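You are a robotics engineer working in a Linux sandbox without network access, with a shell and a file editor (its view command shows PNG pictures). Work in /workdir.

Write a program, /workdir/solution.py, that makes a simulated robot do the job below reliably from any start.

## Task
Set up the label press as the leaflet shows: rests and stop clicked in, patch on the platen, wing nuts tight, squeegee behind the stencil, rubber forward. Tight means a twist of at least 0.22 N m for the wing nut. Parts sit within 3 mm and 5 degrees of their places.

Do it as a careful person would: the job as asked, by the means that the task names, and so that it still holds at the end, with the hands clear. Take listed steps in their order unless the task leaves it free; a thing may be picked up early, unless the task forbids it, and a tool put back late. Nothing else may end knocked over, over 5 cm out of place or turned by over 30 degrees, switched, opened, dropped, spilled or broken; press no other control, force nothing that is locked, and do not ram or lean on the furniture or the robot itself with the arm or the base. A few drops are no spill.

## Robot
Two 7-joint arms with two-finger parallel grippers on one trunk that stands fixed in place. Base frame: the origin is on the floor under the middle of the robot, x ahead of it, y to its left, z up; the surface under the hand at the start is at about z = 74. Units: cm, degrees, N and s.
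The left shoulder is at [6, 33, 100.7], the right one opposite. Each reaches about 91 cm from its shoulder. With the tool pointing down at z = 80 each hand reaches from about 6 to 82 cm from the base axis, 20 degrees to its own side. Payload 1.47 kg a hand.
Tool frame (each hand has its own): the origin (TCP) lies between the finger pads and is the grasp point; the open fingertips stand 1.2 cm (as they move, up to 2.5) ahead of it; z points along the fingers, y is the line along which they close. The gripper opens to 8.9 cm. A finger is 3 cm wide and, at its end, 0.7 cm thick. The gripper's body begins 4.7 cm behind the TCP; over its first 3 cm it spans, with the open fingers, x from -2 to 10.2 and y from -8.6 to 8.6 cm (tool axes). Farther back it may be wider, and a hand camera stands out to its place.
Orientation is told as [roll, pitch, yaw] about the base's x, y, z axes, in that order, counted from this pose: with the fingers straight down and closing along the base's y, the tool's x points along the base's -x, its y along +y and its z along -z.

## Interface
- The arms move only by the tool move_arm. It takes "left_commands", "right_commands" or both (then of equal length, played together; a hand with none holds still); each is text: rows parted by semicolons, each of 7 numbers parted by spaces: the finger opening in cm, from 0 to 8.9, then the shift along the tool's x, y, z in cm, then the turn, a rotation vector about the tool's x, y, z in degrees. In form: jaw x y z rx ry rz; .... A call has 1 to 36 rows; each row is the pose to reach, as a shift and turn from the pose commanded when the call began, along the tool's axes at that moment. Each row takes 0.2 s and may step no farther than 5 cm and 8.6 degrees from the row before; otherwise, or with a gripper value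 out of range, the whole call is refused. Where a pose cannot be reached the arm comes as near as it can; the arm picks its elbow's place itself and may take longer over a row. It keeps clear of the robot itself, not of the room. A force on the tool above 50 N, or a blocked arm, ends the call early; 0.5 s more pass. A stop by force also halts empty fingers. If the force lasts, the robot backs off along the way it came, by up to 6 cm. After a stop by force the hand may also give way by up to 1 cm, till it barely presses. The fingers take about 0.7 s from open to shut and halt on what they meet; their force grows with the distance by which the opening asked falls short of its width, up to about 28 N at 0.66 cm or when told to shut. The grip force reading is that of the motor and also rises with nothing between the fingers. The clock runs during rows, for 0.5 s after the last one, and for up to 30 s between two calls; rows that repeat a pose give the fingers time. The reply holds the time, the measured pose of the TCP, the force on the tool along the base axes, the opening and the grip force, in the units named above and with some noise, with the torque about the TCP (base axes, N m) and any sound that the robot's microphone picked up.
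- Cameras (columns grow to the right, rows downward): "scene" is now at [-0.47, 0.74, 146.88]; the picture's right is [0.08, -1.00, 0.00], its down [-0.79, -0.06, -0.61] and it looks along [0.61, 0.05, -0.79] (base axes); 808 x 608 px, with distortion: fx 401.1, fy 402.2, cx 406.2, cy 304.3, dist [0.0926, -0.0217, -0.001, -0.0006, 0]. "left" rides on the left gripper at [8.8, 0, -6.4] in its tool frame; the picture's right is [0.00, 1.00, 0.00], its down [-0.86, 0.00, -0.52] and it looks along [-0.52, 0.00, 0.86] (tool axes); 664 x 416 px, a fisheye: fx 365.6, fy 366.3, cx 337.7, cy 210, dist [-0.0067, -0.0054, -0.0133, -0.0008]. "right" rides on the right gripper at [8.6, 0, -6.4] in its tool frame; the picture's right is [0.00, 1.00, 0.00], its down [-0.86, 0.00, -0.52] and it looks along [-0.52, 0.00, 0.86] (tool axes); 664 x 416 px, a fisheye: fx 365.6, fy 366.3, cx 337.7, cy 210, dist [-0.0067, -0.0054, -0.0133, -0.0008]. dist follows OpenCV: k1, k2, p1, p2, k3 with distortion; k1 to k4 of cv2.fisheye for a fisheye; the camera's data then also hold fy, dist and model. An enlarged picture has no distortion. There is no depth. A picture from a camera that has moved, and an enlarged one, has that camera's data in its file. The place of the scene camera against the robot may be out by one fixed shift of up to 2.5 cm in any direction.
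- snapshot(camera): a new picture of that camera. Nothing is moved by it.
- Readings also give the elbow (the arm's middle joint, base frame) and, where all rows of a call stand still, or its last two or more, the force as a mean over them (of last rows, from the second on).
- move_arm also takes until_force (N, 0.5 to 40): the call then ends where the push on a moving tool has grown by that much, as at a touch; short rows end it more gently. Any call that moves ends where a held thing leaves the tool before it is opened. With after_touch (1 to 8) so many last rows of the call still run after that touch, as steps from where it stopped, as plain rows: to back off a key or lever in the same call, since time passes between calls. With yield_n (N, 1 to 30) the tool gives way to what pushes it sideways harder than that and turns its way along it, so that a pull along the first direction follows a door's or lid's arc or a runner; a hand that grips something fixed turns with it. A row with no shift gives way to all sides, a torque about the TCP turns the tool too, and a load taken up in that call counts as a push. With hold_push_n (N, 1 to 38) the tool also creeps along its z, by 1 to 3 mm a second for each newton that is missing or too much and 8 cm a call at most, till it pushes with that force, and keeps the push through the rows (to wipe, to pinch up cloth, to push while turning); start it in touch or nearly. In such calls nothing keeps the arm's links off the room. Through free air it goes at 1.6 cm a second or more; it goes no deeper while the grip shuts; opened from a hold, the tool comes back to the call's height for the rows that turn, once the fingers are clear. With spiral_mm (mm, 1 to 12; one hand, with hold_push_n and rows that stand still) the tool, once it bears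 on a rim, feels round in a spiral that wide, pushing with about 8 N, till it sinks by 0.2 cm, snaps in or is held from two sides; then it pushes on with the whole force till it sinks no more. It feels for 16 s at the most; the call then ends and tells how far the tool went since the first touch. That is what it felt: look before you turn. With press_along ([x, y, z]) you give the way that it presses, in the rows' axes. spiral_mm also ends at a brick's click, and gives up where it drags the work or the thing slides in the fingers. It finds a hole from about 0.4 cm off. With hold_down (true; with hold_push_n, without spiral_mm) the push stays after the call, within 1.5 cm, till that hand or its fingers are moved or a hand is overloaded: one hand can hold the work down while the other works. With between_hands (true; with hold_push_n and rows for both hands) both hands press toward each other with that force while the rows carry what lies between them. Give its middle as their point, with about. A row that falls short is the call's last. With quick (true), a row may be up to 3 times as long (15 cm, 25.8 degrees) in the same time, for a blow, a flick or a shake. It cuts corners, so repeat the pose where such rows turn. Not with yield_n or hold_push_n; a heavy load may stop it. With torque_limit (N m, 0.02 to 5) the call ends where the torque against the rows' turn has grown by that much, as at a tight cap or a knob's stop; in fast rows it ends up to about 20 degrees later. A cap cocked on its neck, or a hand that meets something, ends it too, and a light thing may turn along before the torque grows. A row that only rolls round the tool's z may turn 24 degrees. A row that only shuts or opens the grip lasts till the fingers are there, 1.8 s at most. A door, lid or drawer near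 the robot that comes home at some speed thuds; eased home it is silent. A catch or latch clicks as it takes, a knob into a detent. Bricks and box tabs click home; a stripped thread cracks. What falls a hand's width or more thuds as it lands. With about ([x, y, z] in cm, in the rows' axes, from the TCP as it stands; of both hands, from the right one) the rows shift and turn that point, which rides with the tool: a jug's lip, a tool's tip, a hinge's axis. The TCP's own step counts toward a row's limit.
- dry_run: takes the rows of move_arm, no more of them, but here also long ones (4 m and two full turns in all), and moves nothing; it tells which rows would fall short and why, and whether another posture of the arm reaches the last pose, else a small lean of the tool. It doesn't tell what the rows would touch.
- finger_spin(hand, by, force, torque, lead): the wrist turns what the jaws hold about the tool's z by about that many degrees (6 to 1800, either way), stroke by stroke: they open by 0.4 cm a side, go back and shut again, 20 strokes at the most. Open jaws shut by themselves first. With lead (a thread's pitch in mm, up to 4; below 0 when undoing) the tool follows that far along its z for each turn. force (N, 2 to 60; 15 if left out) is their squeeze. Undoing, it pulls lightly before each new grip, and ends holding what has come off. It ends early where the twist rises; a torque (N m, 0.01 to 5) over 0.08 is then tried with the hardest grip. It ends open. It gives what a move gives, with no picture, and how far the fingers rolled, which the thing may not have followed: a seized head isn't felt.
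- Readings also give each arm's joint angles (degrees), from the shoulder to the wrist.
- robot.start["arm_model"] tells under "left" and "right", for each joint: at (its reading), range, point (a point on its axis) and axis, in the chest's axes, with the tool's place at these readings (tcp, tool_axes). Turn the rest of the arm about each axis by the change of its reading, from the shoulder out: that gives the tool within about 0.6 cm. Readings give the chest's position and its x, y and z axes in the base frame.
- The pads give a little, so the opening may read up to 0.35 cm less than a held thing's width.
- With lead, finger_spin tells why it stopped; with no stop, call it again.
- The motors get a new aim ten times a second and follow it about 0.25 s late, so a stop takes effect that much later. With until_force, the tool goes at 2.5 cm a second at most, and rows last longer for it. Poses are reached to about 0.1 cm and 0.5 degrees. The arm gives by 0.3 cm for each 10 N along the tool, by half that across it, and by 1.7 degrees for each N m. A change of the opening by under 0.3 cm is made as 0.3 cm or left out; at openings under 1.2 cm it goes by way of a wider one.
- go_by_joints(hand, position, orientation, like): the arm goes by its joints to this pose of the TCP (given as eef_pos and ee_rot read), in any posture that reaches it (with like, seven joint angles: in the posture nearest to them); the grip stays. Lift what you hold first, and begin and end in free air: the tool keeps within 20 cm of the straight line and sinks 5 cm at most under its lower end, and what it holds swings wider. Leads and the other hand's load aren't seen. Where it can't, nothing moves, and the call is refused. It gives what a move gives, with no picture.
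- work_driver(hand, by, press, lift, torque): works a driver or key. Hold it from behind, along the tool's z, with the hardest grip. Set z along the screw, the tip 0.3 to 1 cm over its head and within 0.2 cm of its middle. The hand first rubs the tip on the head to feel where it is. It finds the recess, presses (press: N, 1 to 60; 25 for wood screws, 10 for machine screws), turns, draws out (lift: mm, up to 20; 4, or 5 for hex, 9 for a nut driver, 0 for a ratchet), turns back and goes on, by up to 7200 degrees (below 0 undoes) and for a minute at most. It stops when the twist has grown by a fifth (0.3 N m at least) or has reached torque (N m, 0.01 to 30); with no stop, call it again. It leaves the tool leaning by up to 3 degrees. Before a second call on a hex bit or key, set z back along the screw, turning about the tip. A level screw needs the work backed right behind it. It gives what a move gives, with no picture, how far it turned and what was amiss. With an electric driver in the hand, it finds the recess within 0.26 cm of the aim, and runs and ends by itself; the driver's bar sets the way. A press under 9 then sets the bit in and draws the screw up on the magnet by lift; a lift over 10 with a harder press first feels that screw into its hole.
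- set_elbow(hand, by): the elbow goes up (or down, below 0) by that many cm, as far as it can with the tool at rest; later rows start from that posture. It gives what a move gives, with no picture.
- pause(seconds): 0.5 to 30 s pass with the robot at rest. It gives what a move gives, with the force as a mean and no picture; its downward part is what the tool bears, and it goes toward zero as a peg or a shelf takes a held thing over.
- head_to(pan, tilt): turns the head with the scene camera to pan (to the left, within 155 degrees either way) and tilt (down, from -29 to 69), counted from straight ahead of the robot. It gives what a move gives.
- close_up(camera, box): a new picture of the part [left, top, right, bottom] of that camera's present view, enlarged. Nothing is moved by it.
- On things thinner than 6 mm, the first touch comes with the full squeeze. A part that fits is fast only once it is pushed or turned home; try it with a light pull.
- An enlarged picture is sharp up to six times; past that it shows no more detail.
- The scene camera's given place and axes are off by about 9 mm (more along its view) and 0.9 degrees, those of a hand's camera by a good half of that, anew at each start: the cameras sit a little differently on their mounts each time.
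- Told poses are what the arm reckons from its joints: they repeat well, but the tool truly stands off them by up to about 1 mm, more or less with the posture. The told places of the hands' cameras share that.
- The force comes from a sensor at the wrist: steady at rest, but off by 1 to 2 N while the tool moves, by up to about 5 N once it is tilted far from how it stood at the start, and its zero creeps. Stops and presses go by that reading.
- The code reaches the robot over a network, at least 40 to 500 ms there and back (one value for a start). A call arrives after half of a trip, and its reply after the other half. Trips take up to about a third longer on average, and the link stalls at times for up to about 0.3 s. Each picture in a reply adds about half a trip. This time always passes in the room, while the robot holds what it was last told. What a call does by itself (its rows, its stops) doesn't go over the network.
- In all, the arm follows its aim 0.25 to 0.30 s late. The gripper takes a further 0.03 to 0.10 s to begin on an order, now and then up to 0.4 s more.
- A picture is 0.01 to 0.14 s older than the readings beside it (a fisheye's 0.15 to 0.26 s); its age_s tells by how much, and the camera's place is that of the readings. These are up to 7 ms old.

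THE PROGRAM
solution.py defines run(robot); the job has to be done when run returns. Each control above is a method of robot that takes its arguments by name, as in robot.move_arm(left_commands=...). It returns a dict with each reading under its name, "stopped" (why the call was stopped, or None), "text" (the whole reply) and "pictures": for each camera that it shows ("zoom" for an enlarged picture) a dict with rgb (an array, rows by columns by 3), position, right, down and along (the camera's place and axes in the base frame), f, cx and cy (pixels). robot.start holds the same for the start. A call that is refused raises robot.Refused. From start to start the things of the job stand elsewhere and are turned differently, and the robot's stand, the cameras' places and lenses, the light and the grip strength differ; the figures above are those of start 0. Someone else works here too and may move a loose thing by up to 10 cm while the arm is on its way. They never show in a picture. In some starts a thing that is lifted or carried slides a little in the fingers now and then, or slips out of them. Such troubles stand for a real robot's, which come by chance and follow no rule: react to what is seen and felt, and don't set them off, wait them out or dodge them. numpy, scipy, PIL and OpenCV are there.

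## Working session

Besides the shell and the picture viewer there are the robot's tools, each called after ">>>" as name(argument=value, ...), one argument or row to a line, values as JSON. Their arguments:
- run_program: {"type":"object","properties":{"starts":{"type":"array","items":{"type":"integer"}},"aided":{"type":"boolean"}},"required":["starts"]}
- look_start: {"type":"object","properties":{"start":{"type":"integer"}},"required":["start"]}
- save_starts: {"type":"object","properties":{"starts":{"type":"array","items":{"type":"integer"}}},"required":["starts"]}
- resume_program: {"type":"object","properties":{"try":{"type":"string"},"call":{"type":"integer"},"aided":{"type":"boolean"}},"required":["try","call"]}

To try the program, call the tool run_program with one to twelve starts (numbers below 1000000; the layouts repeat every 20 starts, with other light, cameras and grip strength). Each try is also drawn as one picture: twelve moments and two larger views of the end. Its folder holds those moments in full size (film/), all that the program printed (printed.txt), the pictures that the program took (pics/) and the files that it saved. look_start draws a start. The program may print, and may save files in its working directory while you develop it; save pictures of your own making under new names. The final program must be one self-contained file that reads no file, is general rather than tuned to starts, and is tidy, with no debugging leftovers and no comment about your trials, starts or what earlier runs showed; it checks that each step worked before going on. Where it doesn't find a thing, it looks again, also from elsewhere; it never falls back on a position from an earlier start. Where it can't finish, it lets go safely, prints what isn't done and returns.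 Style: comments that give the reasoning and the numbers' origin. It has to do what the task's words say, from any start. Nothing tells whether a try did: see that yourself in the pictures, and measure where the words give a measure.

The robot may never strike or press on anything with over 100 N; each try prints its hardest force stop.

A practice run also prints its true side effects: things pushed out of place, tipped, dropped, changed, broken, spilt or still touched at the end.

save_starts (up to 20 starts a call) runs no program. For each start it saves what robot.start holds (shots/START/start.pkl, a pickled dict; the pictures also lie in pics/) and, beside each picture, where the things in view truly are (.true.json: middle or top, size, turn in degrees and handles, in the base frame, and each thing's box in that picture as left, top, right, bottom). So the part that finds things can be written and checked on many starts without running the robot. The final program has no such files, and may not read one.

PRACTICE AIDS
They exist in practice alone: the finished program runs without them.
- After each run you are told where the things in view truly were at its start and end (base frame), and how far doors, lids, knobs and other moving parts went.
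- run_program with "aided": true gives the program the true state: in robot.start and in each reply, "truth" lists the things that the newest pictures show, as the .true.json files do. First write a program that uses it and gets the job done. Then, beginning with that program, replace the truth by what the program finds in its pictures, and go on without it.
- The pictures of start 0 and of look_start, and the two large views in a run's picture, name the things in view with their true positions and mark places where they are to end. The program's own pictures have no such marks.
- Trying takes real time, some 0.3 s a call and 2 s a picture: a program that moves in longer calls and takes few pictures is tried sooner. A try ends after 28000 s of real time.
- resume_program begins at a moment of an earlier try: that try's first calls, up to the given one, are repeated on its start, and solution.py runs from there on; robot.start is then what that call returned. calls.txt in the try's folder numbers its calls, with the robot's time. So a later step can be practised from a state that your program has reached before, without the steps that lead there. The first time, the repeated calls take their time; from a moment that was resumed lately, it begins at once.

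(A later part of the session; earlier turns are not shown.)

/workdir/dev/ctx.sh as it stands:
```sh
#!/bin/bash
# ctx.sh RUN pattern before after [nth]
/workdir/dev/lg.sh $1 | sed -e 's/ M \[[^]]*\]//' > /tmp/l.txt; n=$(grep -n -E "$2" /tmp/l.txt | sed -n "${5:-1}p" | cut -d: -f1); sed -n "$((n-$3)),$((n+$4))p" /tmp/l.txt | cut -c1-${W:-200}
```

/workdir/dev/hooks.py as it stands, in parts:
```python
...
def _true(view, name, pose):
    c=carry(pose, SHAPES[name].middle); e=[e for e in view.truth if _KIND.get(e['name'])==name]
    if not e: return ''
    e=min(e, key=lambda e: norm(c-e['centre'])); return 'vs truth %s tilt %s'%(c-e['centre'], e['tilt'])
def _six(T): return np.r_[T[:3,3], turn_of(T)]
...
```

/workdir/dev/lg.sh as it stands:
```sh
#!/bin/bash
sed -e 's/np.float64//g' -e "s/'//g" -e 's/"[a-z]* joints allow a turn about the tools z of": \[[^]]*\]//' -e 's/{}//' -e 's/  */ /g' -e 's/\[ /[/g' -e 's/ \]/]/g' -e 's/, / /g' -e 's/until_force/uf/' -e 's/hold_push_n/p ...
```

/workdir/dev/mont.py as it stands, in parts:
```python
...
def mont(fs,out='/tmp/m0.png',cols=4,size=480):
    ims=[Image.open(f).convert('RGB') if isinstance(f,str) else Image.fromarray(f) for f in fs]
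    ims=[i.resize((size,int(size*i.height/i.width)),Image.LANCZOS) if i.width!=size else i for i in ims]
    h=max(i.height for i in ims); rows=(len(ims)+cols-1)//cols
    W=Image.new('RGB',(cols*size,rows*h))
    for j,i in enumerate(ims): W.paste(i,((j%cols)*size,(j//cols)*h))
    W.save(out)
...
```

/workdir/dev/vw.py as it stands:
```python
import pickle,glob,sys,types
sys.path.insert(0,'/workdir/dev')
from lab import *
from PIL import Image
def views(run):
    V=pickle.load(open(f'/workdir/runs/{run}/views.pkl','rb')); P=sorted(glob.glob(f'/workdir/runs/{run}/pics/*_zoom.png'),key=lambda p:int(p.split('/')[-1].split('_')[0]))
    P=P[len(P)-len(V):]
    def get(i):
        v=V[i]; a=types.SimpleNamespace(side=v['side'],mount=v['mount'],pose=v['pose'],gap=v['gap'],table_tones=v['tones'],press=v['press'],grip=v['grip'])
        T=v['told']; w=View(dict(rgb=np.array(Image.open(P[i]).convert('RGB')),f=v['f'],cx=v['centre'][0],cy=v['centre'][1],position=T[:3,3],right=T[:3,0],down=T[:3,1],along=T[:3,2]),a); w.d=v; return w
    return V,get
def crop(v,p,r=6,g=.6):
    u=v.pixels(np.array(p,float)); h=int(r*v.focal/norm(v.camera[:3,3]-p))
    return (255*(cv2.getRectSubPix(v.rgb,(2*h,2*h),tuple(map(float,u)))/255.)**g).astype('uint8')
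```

View /tmp/m0.png

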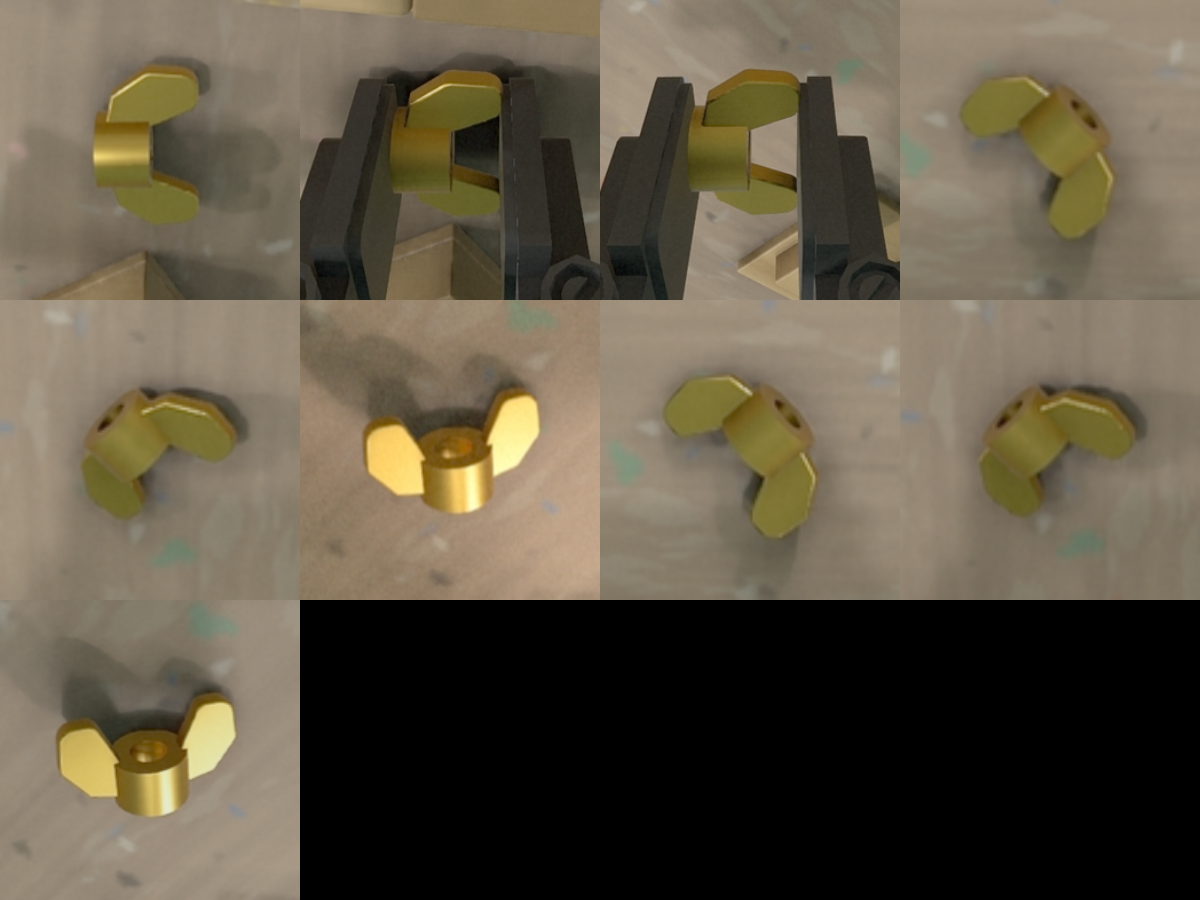

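```bash
cd /workdir; for s in 200 201 203 205 207 210 212 213 214 217; do echo == $s; dev/lg.sh 017_start$s | awk '/^PICK/{p=($2=="patch"||$2=="squeegee")} p' | grep -E "^( confirm| inhand| watch| lower|CHECK| press|TROUBLE)" | sed -e 's/tilt 0//g' -e 's/vs truth/T/g' -e 's/fits \[\([0-9.]*\)[^]]*\]/\1/' -e 's/ abs.*//' -e 's/ 0\. 0\. 0\. / /' -e 's/\(patch\|squeegee\)//' -e 's/0\./\./g' | tr '\n' ';' | sed -e 's/; confirm/\n confirm/g'; echo; done | cut -c1-420
```

```text
== 200
 confirm  [-.01 .01 -.07] T [-.01 .09 .1]  score .86; inhand (.81 -.1 -.02 .11); watch  .87 first (-.01 -.01 -0) T [-.02 .04 .03] tilt 1; press [-.01 .01 .06]; lower left .02;CHECK  1 share .74 miss [.09 -.07 -.5] fit T [-.06 .1 .08]  goal T [.03 .04 .08] ;
== 201
 confirm  [. .06 -.27] T [-.01 -.04 .12]  score .88; inhand (.83 -.09 .01 .07); watch  .86 first (-.04 -.02 .01) T [-.02 -.04 -.02] tilt 1; press [.03 .02 .04]; lower left .13;CHECK  1 share .83 miss [-.03 -.01 -.09] fit T [-.08 -.07 .1]  goal T [-.06 -.06 .1] 
 confirm  [.11 .11 .29] T [-.05 -.08 .07]  score .77; inhand (.78 -.17 .06 .24); watch  .75 first (-.1 -.04 .01) T [-.01 -.06 .11] ; press [.04 -.1 -.19]; lower left .07;CHECK  1 share .76 miss [-.1 .05 .1] fit T [.03 -.07 .04]  goal T [.13 -.12 .04] ;
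== 203
 confirm  [-.1 . .39] T [-.11 -.06 .08]  score .83; inhand (.87 -.12 .11 .1); watch  .87 first (-.11 -.08 -.03) T [-.03 .09 .01] tilt 1; press [.05 .03 -.01]; lower left .33;CHECK  1 share .73 miss [-.02 .42 -.13] fit T [-.02 -.38 -.12] tilt 2 goal T [-.03 .04 -.12] tilt 2;CHECK  3 share .83 miss [-.02 .17 -.08] fit T [-.01 -.14 -.12] tilt 2 goal T [-.03 .04 -.12] tilt 2
 confirm  [-.03 -.01 .] T [. -.19 .03]  score .76; inhand (.75 -.09 .1 .24); watch  .78 first (.05 .02 .01) T [-. .08 -.01] tilt 1; press [. -.03 -.17]; lower left .11;CHECK  1 share .76 miss [-.09 -.18 -.36] fit T [-.06 -.07 -.02]  goal T [.02 .11 -.02] ;
== 205
 confirm  [-.04 -.11 .23] T [.16 .06 .1]  score .81; inhand (.84 -.19 .08 .08); watch  .86 first (-.02 -.02 .01) T [.05 .01 .04] tilt 2; press [-.06 -.02 .37]; lower left .43; lower left .02;CHECK  1 share .74 miss [-.43 -.09 -.8] fit T [.11 .06 .06]  goal T [-.32 -.04 .06] ;CHECK  3 share .75 miss [-.37 .08 -.61] fit T [.05 -.11 .06]  goal T [-.32 -.04 .06] ;TROUBLE the  doesnt show at its place
 confirm  [-.03 -.04 .01] T [-. -.01 .06]  score .87; inhand (.88 -.13 .01 .12); watch  .87 first (.04 .01 .03) T [-. .04 .02] ; press [.04 . -.04]; lower left -.04;CHECK  1 share .87 miss [.1 .13 .11] fit T [-.1 -.11 .14]  goal T [-. .03 .14] 
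 confirm  [.04 . -.41] T [.1 -.08 .05]  score .77; inhand (.78 -.17 .02 .28); watch  .79 first (0 0 .05) T [-.03 -.07 .04] ; press [.03 .1 .14]; lower left .14;CHECK  1 share .78 miss [.14 .12 -.32] fit T [.1 -.02 -.04]  goal T [-.04 -.14 -.04] ;
== 207
 confirm  [.01 -.04 .19] T [.03 .01 .12]  score .84; inhand (.89 -.15 -.06 .11); watch  .87 first (.11 .03 -.04) T [.07 -.06 .02] tilt 1; press [.01 .01 .04]; lower left .05;CHECK  1 share .84 miss [.06 -.19 .12] fit T [-.05 .11 .12]  goal T [.01 -.08 .12] ;
== 210
 confirm  [-. .08 -.09] T [-.06 .14 .12]  score .88; inhand (.82 -.09 -.07 .1); watch  .87 first (-.05 .03 -.01) T [-.03 .15 .03] tilt 1; press [-.15 .05 .29]; lower left .04;CHECK  1 share .76 miss [.05 .08 -.21] fit T [-.05 .07 .11]  goal T [-.1 -.01 .11] ;
== 212
 confirm  [-.1 -.09 -.17] T [.02 -.14 .11]  score .85; inhand (.89 -.15 .01 .09); watch  .88 first (-.11 .08 .34) APPLIED [-.08 .11 -.34 -.91 .51 -.17] T [.04 .05 -.01] tilt 1; press [.05 .02 .15]; lower left .01;CHECK  1 share .82 miss [-.08 -.14 .11] fit T [.16 .13 .11]  goal T [.09 -. .11] 
 confirm  [-.05 -.15 .16] T [.08 -.11 .06]  score .74; inhand (.79 -.19 .07 .24); watch  .76 first (-.12 -.03 .05) T [. -.19 .09] ; press [.02 -.06 -.28]; lower left .12;CHECK  1 share .77 miss [.06 .09 -.2] fit T [.02 -.11 .01]  goal T [-.04 -.21 .01] ;
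== 213
 confirm  [.02 -.04 .23] T [.25 .02 .16]  score .86; inhand (.85 -.12 .03 .08); watch  .86 first (.01 .05 .03) T [.03 .13 .16] tilt 1; press [. .03 .03]; lower left .09;CHECK  1 share .84 miss [-.15 -.07 .01] fit T [.18 .28 .18]  goal T [.02 .2 .18] 
 confirm  [.02 .12 .02] T [.02 .05 .11]  score .75; inhand (.75 -.21 -.05 .25); watch  .76 first (-.1 .07 .04) T [.08 .17 .11] ; press [.03 .07 .07]; lower left .04;CHECK  1 share .77 miss [.06 .14 -.23] fit T [.11 .18 .08]  goal T [.06 .04 .08] ;
== 214
 confirm  [.01 -. .11] T [-.07 .02 .12]  score .84; inhand (.87 -.13 .05 .14); watch  .85 first (0 -.1 -0) T [-.02 .08 .1] ; press [.04 -.01 .06]; lower left .08;CHECK  1 share .79 miss [-.01 .11 -.23] fit T [-.07 .03 .12]  goal T [-.06 -.08 .12] 
 confirm  [.08 -.06 -.05] T [-.04 . .07]  score .77; inhand (.76 -.09 -.11 .28); watch  .8 first (-.06 -.01 -.01) T [.04 -.03 .11] ; press [.05 .01 .]; lower left .12;CHECK  1 share .77 miss [-.07 .12 -.02] fit T [-.02 .07 .02]  goal T [.04 -.05 .02] ;
== 217
 confirm  [.07 -.06 .86] T [.08 -. .11]  score .77; inhand (.85 -.21 -.04 .13); watch  .87 first (.18 -.02 .01) T [-. .04 .01] tilt 2; press [.02 .04 -.01]; lower left .03;CHECK  1 share .85 miss [-.13 -.17 .07] fit T [.02 .16 .11]  goal T [-.11 -.01 .11] 
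 confirm  [-.02 -.05 .06] T [-.07 .04 .06]  score .77; inhand (.77 -.16 -.05 .32); watch  .79 first (-.02 -.06 -.03) T [-.01 -.03 .06] ; press [.01 .05 -.11]; lower left .07;CHECK  1 share .78 miss [.01 .21 -.08] fit T [-.02 .12 .01]  goal T [-.03 -.09 .01] ;
```

```bash
cd /workdir; for s in 201 203 205 213 214 217; do echo == $s; W=130 dev/ctx.sh 017_start$s "watch squeegee" 0 9 | grep -v watch | cut -c1-120 | grep -v "picture"| head -7; done; echo; W=150 dev/ctx.sh 017_start203 "watch patch" 0 8;  W=150 dev/ctx.sh 017_start205 "watch patch" 0 9
```

```text
== 201
 press [0.04 -0.1 0. 0. 0. -0.19] abs [64.63 14.96 74.09]
 #763 1586s l 2 jaw [3.400] [-9.12 0.1 10.79] [0.3 -0.2 89.9] F [0.7 -0.1 -0.6] gap 4.2
 #764 1591s l 20 jaw [3.400] {uf: 4} [-9.08 0.14 7.82] [0.3 -0.2 89.9] F [0.5 0.1 -0.5] gap 4.2
 #765 1592s l 5 jaw [3.400] {uf: 4} [-9.02 0.13 7.61] [0.3 -0.2 89.9] F [0.1 0.2 0] gap 4.2 STOP row 5 touch
 lower left 0.07
 #766 1594s l 2 jaw [4.900] [-9.13 0.12 7.53] [0.5 -0.2 89.9] F [-1.9 0.3 -1.3] gap 4.88
 #767 1596s l 7 jaw [4.900] [-9.1 0.15 13.6] [0.3 -0.2 89.9] F [0.6 0.2 -0.4] gap 4.92
== 203
 press [0. -0.03 0. 0. 0. -0.17] abs [59.52 4.88 74.03]
 #733 1242s r 2 jaw [3.400] [-9.25 -0.04 10.73] [0.2 0.1 89.6] F [-0.2 -0.2 -0.9] gap 4.22
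 #734 1248s r 20 jaw [3.400] {uf: 4} [-9.2 -0.01 7.82] [0.1 0 89.6] F [-0.4 -0.2 -0.3] gap 4.22
 #735 1249s r 5 jaw [3.400] {uf: 4} [-9.18 0.02 7.62] [0.1 0 89.6] F [-0.3 -0.4 0.9] gap 4.22 STOP row 5 touch
 lower left 0.11
 #736 1251s r 2 jaw [4.900] [-9.26 -0.03 7.56] [0.3 0 89.7] F [-2.6 0.8 -0.5] gap 4.86
 #737 1253s r 7 jaw [4.900] [-9.24 -0.04 13.58] [0.1 0 89.6] F [-0.2 -0.3 -0.2] gap 4.86
== 205
 press [0.03 0.1 0. 0. 0. 0.14] abs [54.66 4.97 74.01]
 #759 1240s r 2 jaw [3.400] [-9.16 0.07 10.76] [0.1 -0.1 -90.1] F [0.6 -0.2 -0.7] gap 4.2
 #760 1244s r 20 jaw [3.400] {uf: 4} [-9.14 0.03 7.72] [0.1 -0.1 -90.1] F [0.7 -0.1 -0.4] gap 4.2
 #761 1245s r 4 jaw [3.400] {uf: 4} [-9.08 0.11 7.7] [0.1 -0.1 -90.1] F [0.2 -0.3 0.3] gap 4.2 STOP row 3 touch
 lower left 0.14
 #762 1247s r 2 jaw [5.800] [-9.35 0.09 7.56] [-0.1 -0.2 -90.0] F [-2.5 -0.8 -0.1] gap 5.76
 #763 1249s r 7 jaw [5.800] [-9.14 0.07 13.74] [0.2 0 -90.1] F [0.4 -0.4 -0.3] gap 5.8
== 213
 press [0.03 0.07 0. 0. 0. 0.07] abs [54.76 5.15 74.13]
 #755 1362s r 2 jaw [3.400] [-9.16 0.54 10.98] [-0.1 -12.1 -89.9] F [0 -0.7 -0.6] gap 4.21
 #756 1367s r 20 jaw [3.400] {uf: 4} [-9.19 0.58 8.07] [-0.1 -12.1 -89.9] F [-0.1 -0.5 -0.4] gap 4.21
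 #757 1369s r 4 jaw [3.400] {uf: 4} [-9.13 0.64 7.88] [0.1 -11.8 -89.9] F [0 -0.4 -0.3] gap 4.21 STOP row 4 touch
 lower left 0.04
 #758 1370s r 2 jaw [5.800] [-9.36 0.56 7.79] [-0.1 -11.9 -89.7] F [-2.9 -1.1 -0.9] gap 5.77
 #759 1372s r 7 jaw [5.800] [-9.17 0.5 13.88] [0.2 -11.8 -89.9] F [0 -0.5 -0.3] gap 5.8
== 214
 press [0.05 0.01 0. 0. 0. 0.] abs [54.54 0.05 74.07]
 #683 1347s r 2 jaw [3.400] [-9.16 -0.01 10.85] [-0.1 -0.1 -90.0] F [0.2 0 -0.1] gap 4.22
 #684 1352s r 20 jaw [3.400] {uf: 4} [-9.16 0.02 7.95] [-0.1 -0.1 -89.9] F [0.2 0.1 0.1] gap 4.22
 #685 1354s r 5 jaw [3.400] {uf: 4} [-9.12 0.05 7.72] [-0.1 -0.1 -89.9] F [0.1 0.1 1.2] gap 4.22 STOP row 5 touch
 lower left 0.12
 #686 1355s r 2 jaw [4.900] [-9.13 0.05 7.73] [-0.1 -0.1 -89.9] F [0.1 0 0.5] gap 4.88
 #687 1357s r 7 jaw [4.900] [-9.22 -0.02 13.74] [0 0 -89.9] F [0.1 0.1 0.2] gap 4.88
== 217
 press [0.01 0.05 0. 0. 0. -0.11] abs [64.57 0.1 74.06]
 #757 1607s r 2 jaw [3.400] [-9.19 0.13 10.8] [0.2 0 -90.1] F [-0.2 1.3 -0.5] gap 4.2
 #758 1612s r 20 jaw [3.400] {uf: 4} [-9.18 0.11 7.92] [0.2 0 -90.1] F [-0.4 1.8 0.1] gap 4.2
 #759 1614s r 5 jaw [3.400] {uf: 4} [-9.1 0.17 7.65] [0.2 0 -90.1] F [-0.6 1.7 1.0] gap 4.2 STOP row 5 touch
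 lower left 0.07
 #760 1616s r 2 jaw [4.900] [-9.15 0.16 7.62] [0.2 0 -90.1] F [-0.4 1.0 0.2] gap 4.93
 #761 1618s r 6 jaw [4.900] [-9.2 0.08 13.65] [0.2 0 -90.1] F [-0.6 1.5 0.1] gap 4.93

 watch patch fits [0.87 0.87 0.87 0.54 0.49] first (-0.11 -0.08 -0.03) vs truth [-0.03 0.09 0.01] tilt 1
 press [0.05 0.03 0. 0. 0. -0.01] abs [59.57 4.93 74.03]
 #302 472s r 2 jaw [4.400] [-15.02 0.05 6.67] [0 0 -90.0] F [-0.3 -0.4 -0.2] gap 5.21
 #303 474s r 9 jaw [4.400] {uf: 4} [-15.01 0.06 6.1] [0 0 -90.0] F [-0.4 -0.3 0.6] gap 5.21 STOP row 7 touch
 lower left 0.33
 #304 476s r 2 jaw [6.800] [-15.01 0.06 6.1] [0 0 -90.0] F [-0.3 -0.2 -0.2] gap 6.8
 #305 478s r 7 jaw [6.800] [-15.02 0.04 12.07] [0 0 -90.0] F [-0.1 -0.6 -0.2] gap 6.8
 #306 479s r 2 jaw [8.900] [-15.02 0.05 12.06] [0 0 -90.0] F [-0.1 -0.4 -0.4] gap 8.89
 #308 picture r
 watch patch fits [0.86 0.86 0.86 0.46 0.42] first (-0.02 -0.02 0.01) vs truth [0.05 0.01 0.04] tilt 2
 press [-0.06 -0.02 0. 0. 0. 0.37] abs [54.58 4.85 74.01]
 #291 440s r 2 jaw [4.400] [-15.19 -0.19 6.64] [-0.2 0 -89.7] F [0.6 0.5 -0.5] gap 5.21
 #292 441s r 1 jaw [4.400] [-15.19 -0.16 6.69] [-0.2 0 -89.7] F [0.7 0.4 -0.5] gap 5.21
 #293 443s r 9 jaw [4.400] {uf: 4} [-15.17 -0.14 6.23] [-0.2 0 -89.7] F [0.6 0.6 0.5] gap 5.21 STOP row 7 touch
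 lower left 0.43
 #294 460s r 3 jaw [4.400] {push: 8 spiral_mm: 4 press_along: [0 0.003 1.0]} [-14.8 -0.04 5.82] [-0.1 0.3 -90.2] F [0.9 2.2 6.7] gap 5.21 {the right t
 #295 461s r 3 jaw [4.400] {uf: 4} [-14.8 -0.03 5.82] [-0.2 0.3 -90.1] F [0.3 -0.1 0.6] gap 5.21 STOP row 3 touch
 lower left 0.02
 #296 462s r 2 jaw [6.800] [-14.8 -0.04 5.81] [-0.2 0.3 -90.1] F [0.3 0 -0.3] gap 6.79
```

```bash
cd /workdir/dev; cat > t9.py <<'E'
from vw import *
out=[]
for run,lo in (('017_start203',2),('017_start205',1),('017_start217',1)):
    V,get=views(run)
    i0=[i for i,v in enumerate(V) if v['load']=='patch'][0]
    for i in range(i0,i0+(4 if lo==2 else 2)):
        v=get(i); e=[e for e in v.d['truth'] if e['name']=='black patch'][0]
        print(run,i,e['centre'],e['yaw'],e['tilt'],e.get('size'),[(x['centre'],x['yaw']) for x in v.d['truth'] if x['name']=='white platen'])
        out.append(cv2.resize(crop(v,e['centre'],6),(400,400)))
mont(out[:12],cols=4,size=400)
E
python t9.py
```

```text
017_start203 43 [44.5, 4.8, 80.2] 90.0 1 [8.5, 5.2, 0.5] [([44.5, 5.0, 76.9], 90.0)]
017_start203 44 [44.5, 4.9, 78.0] 90.0 2 [8.5, 5.2, 0.5] [([44.5, 5.0, 76.9], 90.0)]
017_start203 45 [44.5, 4.9, 78.0] 90.0 2 [8.5, 5.2, 0.5] [([44.5, 5.0, 76.9], 90.0)]
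017_start203 46 [44.5, 4.9, 78.0] 90.0 2 [8.5, 5.2, 0.5] [([44.5, 5.0, 76.9], 90.0)]
017_start205 43 [39.5, 4.8, 80.2] -90.0 2 [8.5, 5.2, 0.5] [([39.5, 5.0, 76.9], -90.0)]
017_start205 44 [39.8, 4.8, 77.8] -90.0 0 [8.5, 5.2, 0.5] [([39.5, 4.9, 76.9], -90.0)]
017_start217 48 [49.5, 0.0, 80.2] 90.0 2 [8.5, 5.2, 0.5] [([49.5, 0.0, 76.9], -90.0)]
017_start217 49 [49.6, 0.1, 77.8] 90.0 0 [8.5, 5.2, 0.5] [([49.5, 0.0, 76.9], -90.0)]
```

View /tmp/m0.png

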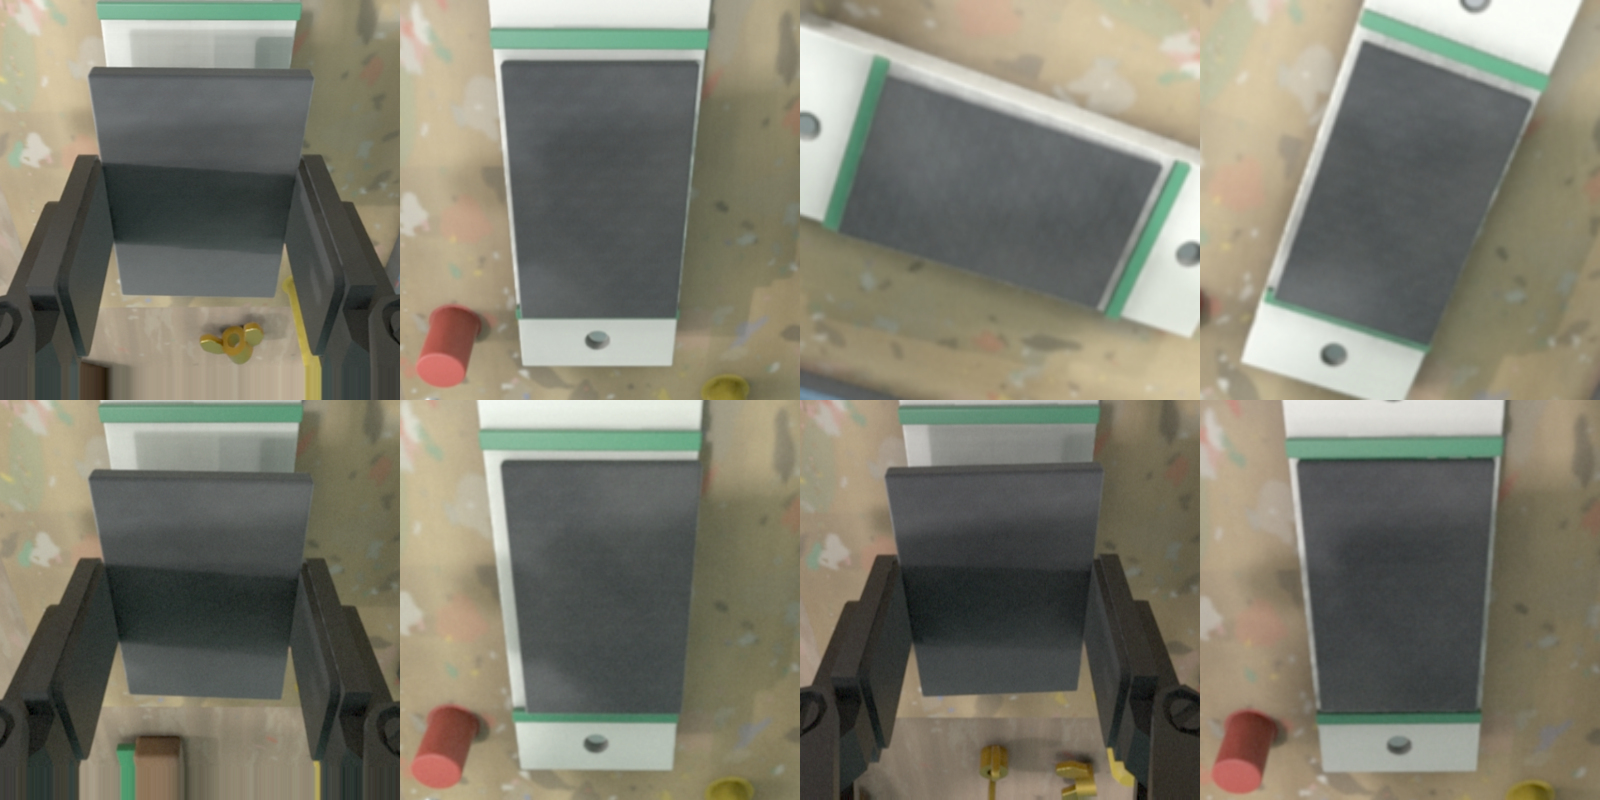

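```bash
cd /workdir; wc -l src/*; cat dev/build.sh; cat src/a_geometry.py src/b_shapes.py
```

```text
  142 src/a_geometry.py
   89 src/b_shapes.py
  160 src/c_vision.py
  198 src/d_finding.py
  172 src/e_arm.py
  117 src/f_bench.py
  183 src/g_survey.py
  158 src/h_plan.py
  221 src/i_handling.py
  225 src/j_steps.py
   56 src/k_run.py
 1721 total
#!/bin/bash
# build.sh            -> final solution;  build.sh dev [extra.py] -> with logging hooks
cd /workdir
if [ "$1" = dev ]; then cat src/*.py $2 $3 dev/hooks.py > solution.py; else cat src/*.py > solution.py; fi
python -m pyflakes solution.py 2>/dev/null | head; python -c "import solution" && wc -l solution.py
import collections
import contextlib
import functools
import itertools

import cv2
import numpy as np
from numpy.linalg import inv, norm
from scipy.spatial import ConvexHull
from scipy.spatial.transform import Rotation

# ---------------------------------------------------------------------------------------------
# Poses (4 x 4 matrices; cm and degrees) and shapes made of convex solids
# ---------------------------------------------------------------------------------------------


def shift(x=0.0, y=0.0, z=0.0):
    pose = np.eye(4)
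    pose[:3, 3] = x, y, z
    return pose


def turn(x=0.0, y=0.0, z=0.0):
    """The pose of a rotation vector."""
    pose = np.eye(4)
    pose[:3, :3] = cv2.Rodrigues(np.radians([x, y, z]))[0]
    return pose


def turn_of(pose):
    return Rotation.from_matrix(pose[:3, :3]).as_rotvec(degrees=True)


def carry(pose, points):
    return np.asarray(points, float) @ pose[:3, :3].T + pose[:3, 3]


def nudge(six):
    """The pose of a shift (first three numbers) and a rotation vector (last three)."""
    return shift(*six[:3]) @ turn(*six[3:6])


def six_of(pose):
    return np.r_[pose[:3, 3], turn_of(pose)]


def wrap(angle, period=360):
    return (angle + period / 2) % period - period / 2


def unit(vectors):
    return vectors / (norm(vectors, axis=-1, keepdims=True) + 1e-12)


def box(xs, ys, zs):
    """The corners of a box; a single number stands for the span from minus it to plus it."""
    spans = [span if np.ndim(span) else (-span, span) for span in (xs, ys, zs)]
    return np.array(list(itertools.product(*spans)), float)


def circle(radius, z, x=0.0, y=0.0, count=28):
    angles = np.arange(count) * 2 * np.pi / count
    return np.c_[x + radius * np.cos(angles), y + radius * np.sin(angles), np.full(count, z)]


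def rod(radius, low, high, x=0.0, y=0.0):
    return np.vstack([circle(radius, low, x, y), circle(radius, high, x, y)])


def slab(outline, ys):
    """An outline in x and z, given a thickness along y."""
    return np.array([(x, y, z) for x, z in outline for y in ys], float)


class Shape:
    """Convex solids, plus marks: closed outlines (holes, paint) on faces that look up.

    It keeps each solid's face planes, for sight lines and clearances, and points sampled
    along all edges with their direction and the normals of the two faces that meet there.
    """

    def __init__(self, solids, marks=(), step=0.25):
        self.solids, self.planes, rows = list(solids), [], []
        for index, solid in enumerate(self.solids):
            hull = ConvexHull(solid)
            self.planes.append(np.unique(hull.equations.round(4), axis=0))
            for face, neighbours in enumerate(hull.neighbors):
                for other in neighbours[neighbours > face]:
                    one, two = hull.equations[[face, other], :3]
                    if one @ two < 0.9999:
                        ends = solid[np.intersect1d(hull.simplices[face], hull.simplices[other])]
                        rows += self._samples(*ends, one, two, one @ two < 0.8, index, step)
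        for mark in marks:
            for ends in zip(mark, np.roll(mark, 1, axis=0)):
                rows += self._samples(*ends, (0, 0, 1), (0, 0, 1), True, -1, step)
        table = np.array(rows)
        self.points, self.along = table[:, 0:3], table[:, 3:6]
        self.normals = table[:, 6:9], table[:, 9:12]
        self.sharp, self.owner = table[:, 12] > 0, table[:, 13].astype(int)
        self.corners = np.vstack(self.solids)
        self.probes = np.vstack([self.corners, self.points])
        self.middle = (self.corners.min(0) + self.corners.max(0)) / 2
        self.radius = norm(self.corners - self.middle, axis=1).max()

    @staticmethod
    def _samples(start, end, one, two, sharp, owner, step):
        count = max(1, round(norm(end - start) / step))
        return [(*start + (end - start) * (k + 0.5) / count, *unit(end - start), *one, *two,
                 sharp, owner) for k in range(count)]

    def hides(self, eye, points, swell):
        """Which sight lines from the eye to the points pass through a solid, grown by swell."""
        hidden = np.zeros(len(points), bool)
        for planes in self.planes:
            height = planes[:, :3] @ eye + planes[:, 3] - swell
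            rate = (points - eye) @ planes[:, :3].T + 1e-9
            enter = np.where(rate < 0, -height / rate, 0).max(1)
            leave = np.where(rate > 0, -height / rate, 1).min(1)
            hidden |= np.maximum(enter, 0) < np.minimum(leave, 1)
        return hidden

    def distance(self, points, cap=3.0):
        """A lower bound on how far the nearest of the points lies outside the shape, up to cap."""
        points = points[norm(points - self.middle, axis=1) < self.radius + cap]
        for solid, planes in zip(self.solids, self.planes if len(points) else []):
            near = points[((points > solid.min(0) - cap) & (points < solid.max(0) + cap)).all(1)]
            if len(near):
                cap = min(cap, (near @ planes[:, :3].T + planes[:, 3]).max(1).min())
        return cap


def room_between(shape, pose, other, other_pose, cap):
    """The distance between two shapes, up to cap, from each one's edges to the other's faces."""
    relative = inv(other_pose) @ pose
    if norm(carry(relative, shape.middle) - other.middle) > shape.radius + other.radius + cap:
        return cap
    cap = other.distance(carry(relative, shape.probes), cap)
    return shape.distance(carry(inv(relative), other.probes), cap)


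def lowest(shape, pose):
    return carry(pose, shape.corners)[:, 2].min()


# ---------------------------------------------------------------------------------------------
# What things look like. All sizes were measured with the hand cameras, to about 0.3 mm.
# The press's frame lies on the table under the hinge, with x away from the robot.
# ---------------------------------------------------------------------------------------------

BOARD_TOP = 1.8
HINGE_HEIGHT = 3.3
PLATE_TOP = 3.5
STUD_TOP = 8.5
STUDS = [(-4.0, -5.5), (-4.0, 5.5)]
PINS = [(-15.1, -6.2), (-15.1, 6.2)]
RED_SOCKETS = [(-20.8, 7.0), (-20.8, -7.0)]
YELLOW_SOCKET = (-9.6, -11.0)

PRESS = Shape(
    [box((-23.6, 2.4), 13, (0, BOARD_TOP)), box((-5.5, -2.5), 10, (BOARD_TOP, 3.0)),
     box(1.2, (8.8, 10), (BOARD_TOP, 4.3)), box(1.2, (-10, -8.8), (BOARD_TOP, 4.3))]
    + [rod(0.39, BOARD_TOP, 3.1, *pin) for pin in PINS],
    [circle(radius, BOARD_TOP, *socket) for socket in RED_SOCKETS + [YELLOW_SOCKET]
     for radius in (1.05, 0.44)], step=0.5)
PLATE = Shape([box((-5.6, 0), 8.5, (3.1, PLATE_TOP))]
              + [rod(0.38, PLATE_TOP, STUD_TOP, *stud) for stud in STUDS], step=0.3)


def hinged(angle):
    """The hinge plate's pose in the press's frame when it is raised by this angle."""
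    return shift(z=HINGE_HEIGHT) @ turn(y=angle) @ shift(z=-HINGE_HEIGHT)


# The leaflet's frame lies under the middle of its lower edge; it leans back, along x.
LEAFLET = Shape([slab([(0, 0), (0.3, 0), (19.3, 26.3), (19.1, 26.5)], (-21, 21))], step=1.0)

# The loose parts stand on their z = 0 and have their long side along y, as on the press.
WING = np.array([(0.75, 1.2), (0.85, 0.28), (1.52, 0.42), (2.08, 1.22), (2.03, 2.05),
                 (1.8, 2.3), (1.3, 2.3)])
SHAPES = {
    "rest": Shape([rod(0.9, 1.2, 3.7), rod(0.39, 0, 1.2)], step=0.12),
    "stop": Shape([np.vstack([rod(0.8, 1.2, 4.9), circle(0.55, 5.2)]), rod(0.39, 0, 1.2)],
                  step=0.15),
    "platen": Shape([box(2.8, 7.5, (0, 1.8)), box(2.8, (4.45, 4.93), (1.8, 2.15)),
                     box(2.8, (-4.93, -4.45), (1.8, 2.15))],
                    [circle(0.46, 1.8, 0, y) for y in (-6.2, 6.2)], step=0.3),
    "patch": Shape([box(2.6, 4.25, (0, 0.5))]),
    "spacer": Shape([rod(1.2, 0, 0.8)], [circle(0.45, 0.8)], step=0.1),
    "screen": Shape([box((-7.2, 6.2), 7.8, (0, 0.15)), box((6.2, 9.4), 10, (0, 1.8)),
                     box((-9.4, -7.2), 10, (0, 1.8)), box((-7.2, 6.2), (7.8, 10), (0, 1.8)),
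                     box((-7.2, 6.2), (-10, -7.8), (0, 1.8))],
                    [circle(0.5, 1.8, 7.95, y) for y in (-5.5, 5.5)], step=0.5),
    "bar": Shape([box(1.2, 8, (0, 1.0))], [circle(0.48, 1.0, 0, y) for y in (-5.5, 5.5)], step=0.3),
    "nut": Shape([rod(0.9, 0, 1.2)]
                 + [carry(turn(z=angle), slab(WING, (-0.22, 0.22))) for angle in (90, -90)],
                 [circle(0.43, 1.2)], step=0.12),
    "squeegee": Shape([box((-2.1, -0.9), 4.9, (0.55, 1.1)), box((-0.9, 2.1), 5, (0, 1.6))]),
    "holder": Shape([box(2, 7.5, (0, 2.0))], step=0.4),
    "patch rest": Shape([box(3.5, 3, (0, 0.4)), box(1.6, 2.6, (0.4, 1.6))], step=0.4),
}


def fingertip(gap):
    """How far the fingertips stand ahead of the TCP: they swing on links 5.5 cm long."""
    return np.sqrt(5.5 ** 2 - (gap / 2 - 0.9) ** 2) - 3.0


def finger_solids(gap):
    """The two pads (rubber on steel), each with the thicker rib on its back."""
    tip, inner = fingertip(gap), gap / 2

    def outline(half):
        corner = ((half, 4.2), (half, 0.3), (half - 0.1, 0.1), (half - 0.3, 0))
        return [(x * side, tip - z) for x, z in corner for side in (-1, 1)]

    return [solid for side in (-1, 1) for solid in (
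        np.vstack([slab(outline(1.42), side * np.array([inner + 0.06])),
                   slab(outline(1.62), side * np.array([inner + 0.12, inner + 0.71]))]),
        box(0.9, (side * inner, side * (inner + 1.4)), (tip - 4.2, tip - 1.0)))]


def hand_solids(gap):
    """Fingers, their links, the gripper's body, the camera, and the wrist behind them."""
    tip, inner = fingertip(gap), gap / 2
    links = [np.vstack([box(1.5, (side * inner, side * (inner + 2.0)), (tip - 5.3, tip - 3.9)),
                        box(0.8, (side * 3, side * min(inner + 5.2, 8.8)), (-9, tip - 7.0))])
             for side in (-1, 1)]
    body = np.vstack([box(2.3, 5, (-6, -4.7)), box(3.8, 4.6, (-16, -15))])
    camera = np.vstack([box((7.4, 11), 1.5, (-10.5, -6.4)), box((3, 4), 1, (-14, -12))])
    return finger_solids(gap) + links + [body, camera, box((-5.8, -3), 2, (-12.2, -8.4)),
                                         carry(shift(z=-27), rod(4.6, 0, 11))[::4]]
```

```bash
cd /workdir; cat src/c_vision.py
```

```text
# ---------------------------------------------------------------------------------------------
# Seeing: pictures, and fitting shapes to their edges
# ---------------------------------------------------------------------------------------------

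@functools.lru_cache(maxsize=None)
def hand_shape(gap, whole=True):
    """The whole hand, or only what its own camera can see of it."""
    return Shape(hand_solids(gap)[:None if whole else 7], step=0.8)


def pad_outline(gap):
    """The pads, with only those edges that stand free against the room: their last 2.8 cm."""
    pads = Shape([pad - (0, 0, 0.1) for pad in finger_solids(gap)[::2]], step=0.15)
    pads.sharp[:] = False
    pads.normals[0][pads.points[:, 2] < fingertip(gap) - 2.8] = 0
    pads.normals[1][pads.points[:, 2] < fingertip(gap) - 2.8] = 0
    return pads


FINE = 4096  # many pictures are held at once, so their slopes are kept as integers of this unit


class View:
    """An enlarged picture of a hand camera (a plain pinhole), with the hand's state."""

    def __init__(self, picture, arm):
        self.arm, self.hand, self.gap = arm, arm.pose.copy(), round(arm.gap, 1)
        self.rgb, self.focal = picture["rgb"], picture["f"]
        self.centre = np.array([picture["cx"], picture["cy"]])
        self.told = shift(*picture["position"])
        axes = np.c_[picture["right"], picture["down"], picture["along"]]
        self.told[:3, :3] = Rotation.from_matrix(axes).as_matrix()
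        # In logarithms, shade changes only the first channel, the brightness; the other two
        # are red against green and green against blue.
        red, green, blue = cv2.split(np.log(cv2.GaussianBlur(np.float32(self.rgb), (0, 0), 1) + 6))
        tones = cv2.merge([(red + green + blue) / 3, red - green, green - blue])
        self.tones = np.float16(tones)
        self.slopes = [np.int16(cv2.Sobel(tones * np.float32([1, 2, 2]), -1, *axis, scale=FINE / 8))
                       for axis in ((1, 0), (0, 1))]
        self.cover([])

    def cover(self, things):
        """Masks the pixels of the hand and of these things, for the search by colour."""
        self.maps, self.mask = {}, np.ones(self.rgb.shape[:2], np.uint8)
        for shape, pose in [(hand_shape(self.gap, False), self.hand), *things]:
            for solid in shape.solids:
                fill(self.mask, self.pixels(carry(pose, solid)), 0)
        self.mask = cv2.erode(self.mask, np.ones((5, 5)))

    @property
    def camera(self):
        return self.told @ self.arm.mount

    def project(self, local):
        """The pixels of points given in the camera's frame."""
        return self.centre + self.focal * local[..., :2] / np.maximum(local[..., 2:], 0.1)

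    def pixels(self, points):
        return self.project(carry(inv(self.camera), points))

    def ground(self, pixels, height):
        """Where the sight lines of these pixels meet the level plane at this height."""
        camera, pixels = self.camera, np.atleast_2d(pixels)
        rays = np.c_[(pixels - self.centre) / self.focal, np.ones(len(pixels))] @ camera[:3, :3].T
        return camera[:3, 3] + rays * (height - camera[2, 3]) / np.minimum(rays[:, 2:], -1e-3)

    def holds(self, pixels, margin=4):
        return ((pixels > margin) & (pixels < np.array(self.rgb.shape[1::-1]) - margin)).all(-1)

    def clear(self, points, others, swell=0.1):
        """Which points lie in the picture, hidden neither by the hand nor by the other things."""
        clear, eye = self.holds(self.pixels(points)), self.camera[:3, 3]
        for shape, pose in [(hand_shape(self.gap, False), self.hand), *others]:
            back = inv(pose)
            clear[clear] = ~shape.hides(carry(back, eye), carry(back, points[clear]), swell)
        return clear

    def edges(self, shape, pose, others):
        """The shape's edge samples that show: its outline, and its sharp edges that face us."""
        eye = carry(inv(pose), self.camera[:3, 3])
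        sight = unit(eye - shape.points)
        one, two = [(sight * normal).sum(1) > 0 for normal in shape.normals]
        shows = (one != two) | (one & shape.sharp)
        shows[shows] = ~shape.hides(eye, shape.points[shows], -0.02)
        if others is not None:
            shows[shows] = self.clear(carry(pose, shape.points[shows]), others)
        return shows

    def contrast(self, pixels, normals):
        """How sharply the colour changes along the normals, less its change across them."""
        across, down = [sample(slope, pixels) / FINE for slope in self.slopes]
        x, y = normals[..., :1], normals[..., 1:]
        return np.maximum(norm(across * x + down * y, axis=-1)
                          - 0.7 * norm(down * x - across * y, axis=-1), 0)


def sample(image, pixels):
    return cv2.remap(image, np.float32(pixels), None, cv2.INTER_LINEAR)


def fill(canvas, corners, value):
    cv2.fillConvexPoly(canvas, cv2.convexHull(np.int32(np.clip(corners, -4e3, 4e3) * 8)), value, 8, 3)


def edge_normals(view, shape, shows, local):
    """The pixels of the chosen edge samples, and the normals of the edges in the picture."""
    pixels = view.project(carry(local, shape.points[shows]))
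    along = unit(view.project(carry(local, shape.points[shows] + 0.01 * shape.along[shows])) - pixels)
    return pixels, along[:, ::-1] * (1, -1)


def align(sights, spread, reach):
    """Finds the unknowns that lay shapes best on the edges in pictures.

    A sight is (view, shape, placing, others): placing(unknowns) gives the shape's pose in the
    camera's frame, others may hide it. The unknowns start at zero, within their spread. Every
    edge near a sample pulls at it, the nearer the more; the range of that pull shrinks from
    reach (cm) to 0.2 mm. Returns the unknowns and the share of samples that found an edge.
    """
    spread = np.asarray(spread, float)
    unknowns, share = np.zeros(len(spread)), 0.0
    for width in np.geomspace(reach, 0.02, 2 + int(np.log2(reach / 0.02))):
        rows = [edge_rows(*sight, unknowns, spread, width) for sight in sights]
        rows = [row for row in rows if row]
        if not rows:
            break
        slopes, offsets, weights, widths = [np.concatenate(column) for column in zip(*rows)]
        step = np.zeros(len(spread))
        for _ in range(6):
            pull = weights * np.exp(-0.5 * ((offsets - (slopes @ step)[:, None]) / widths) ** 2)
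            pull /= pull.sum(1, keepdims=True) + 0.1
            share = pull.sum(1).mean()
            pull /= widths ** 2
            step = np.linalg.solve(slopes.T * pull.sum(1) @ slopes + np.diag(spread ** -2.0),
                                   slopes.T @ (pull * offsets).sum(1) - unknowns / spread ** 2)
        unknowns += step
    return unknowns, share


def edge_rows(view, shape, placing, others, unknowns, spread, width):
    """For each sample: how the unknowns move it along its normal, and the edges found there."""
    local = placing(unknowns)
    shows = view.edges(shape, view.camera @ local, others)
    if shows.sum() < 5:
        return None
    points = shape.points[shows]
    pixels, normals = edge_normals(view, shape, shows, local)
    slopes = np.stack([((view.project(carry(placing(unknowns + 1e-3 * delta), points)) - pixels)
                        * normals).sum(1) / 1e-3 for delta in np.eye(len(spread))], axis=1)
    widths = np.maximum(width * view.focal / carry(local, points)[:, 2:], 0.8)
    steps = np.linspace(-1, 1, 41) * np.maximum(3 * widths, 6)
    profile = view.contrast(pixels[:, None] + steps[..., None] * normals[:, None], normals[:, None])
    before, here, after = profile[:, :-2], profile[:, 1:-1], profile[:, 2:]
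    peaks = (here > before) & (here >= after)
    vertex = 0.5 * (before - after) / np.minimum(before - 2 * here + after, -1e-6)
    offsets = steps[:, 1:-1] + peaks * vertex * (steps[:, 1:2] - steps[:, :1])
    # Wood grain stays under a contrast of about 0.03 a pixel; real edges lie well over it.
    return slopes, offsets, peaks * here ** 2 / (here ** 2 + 0.05 ** 2), widths
```

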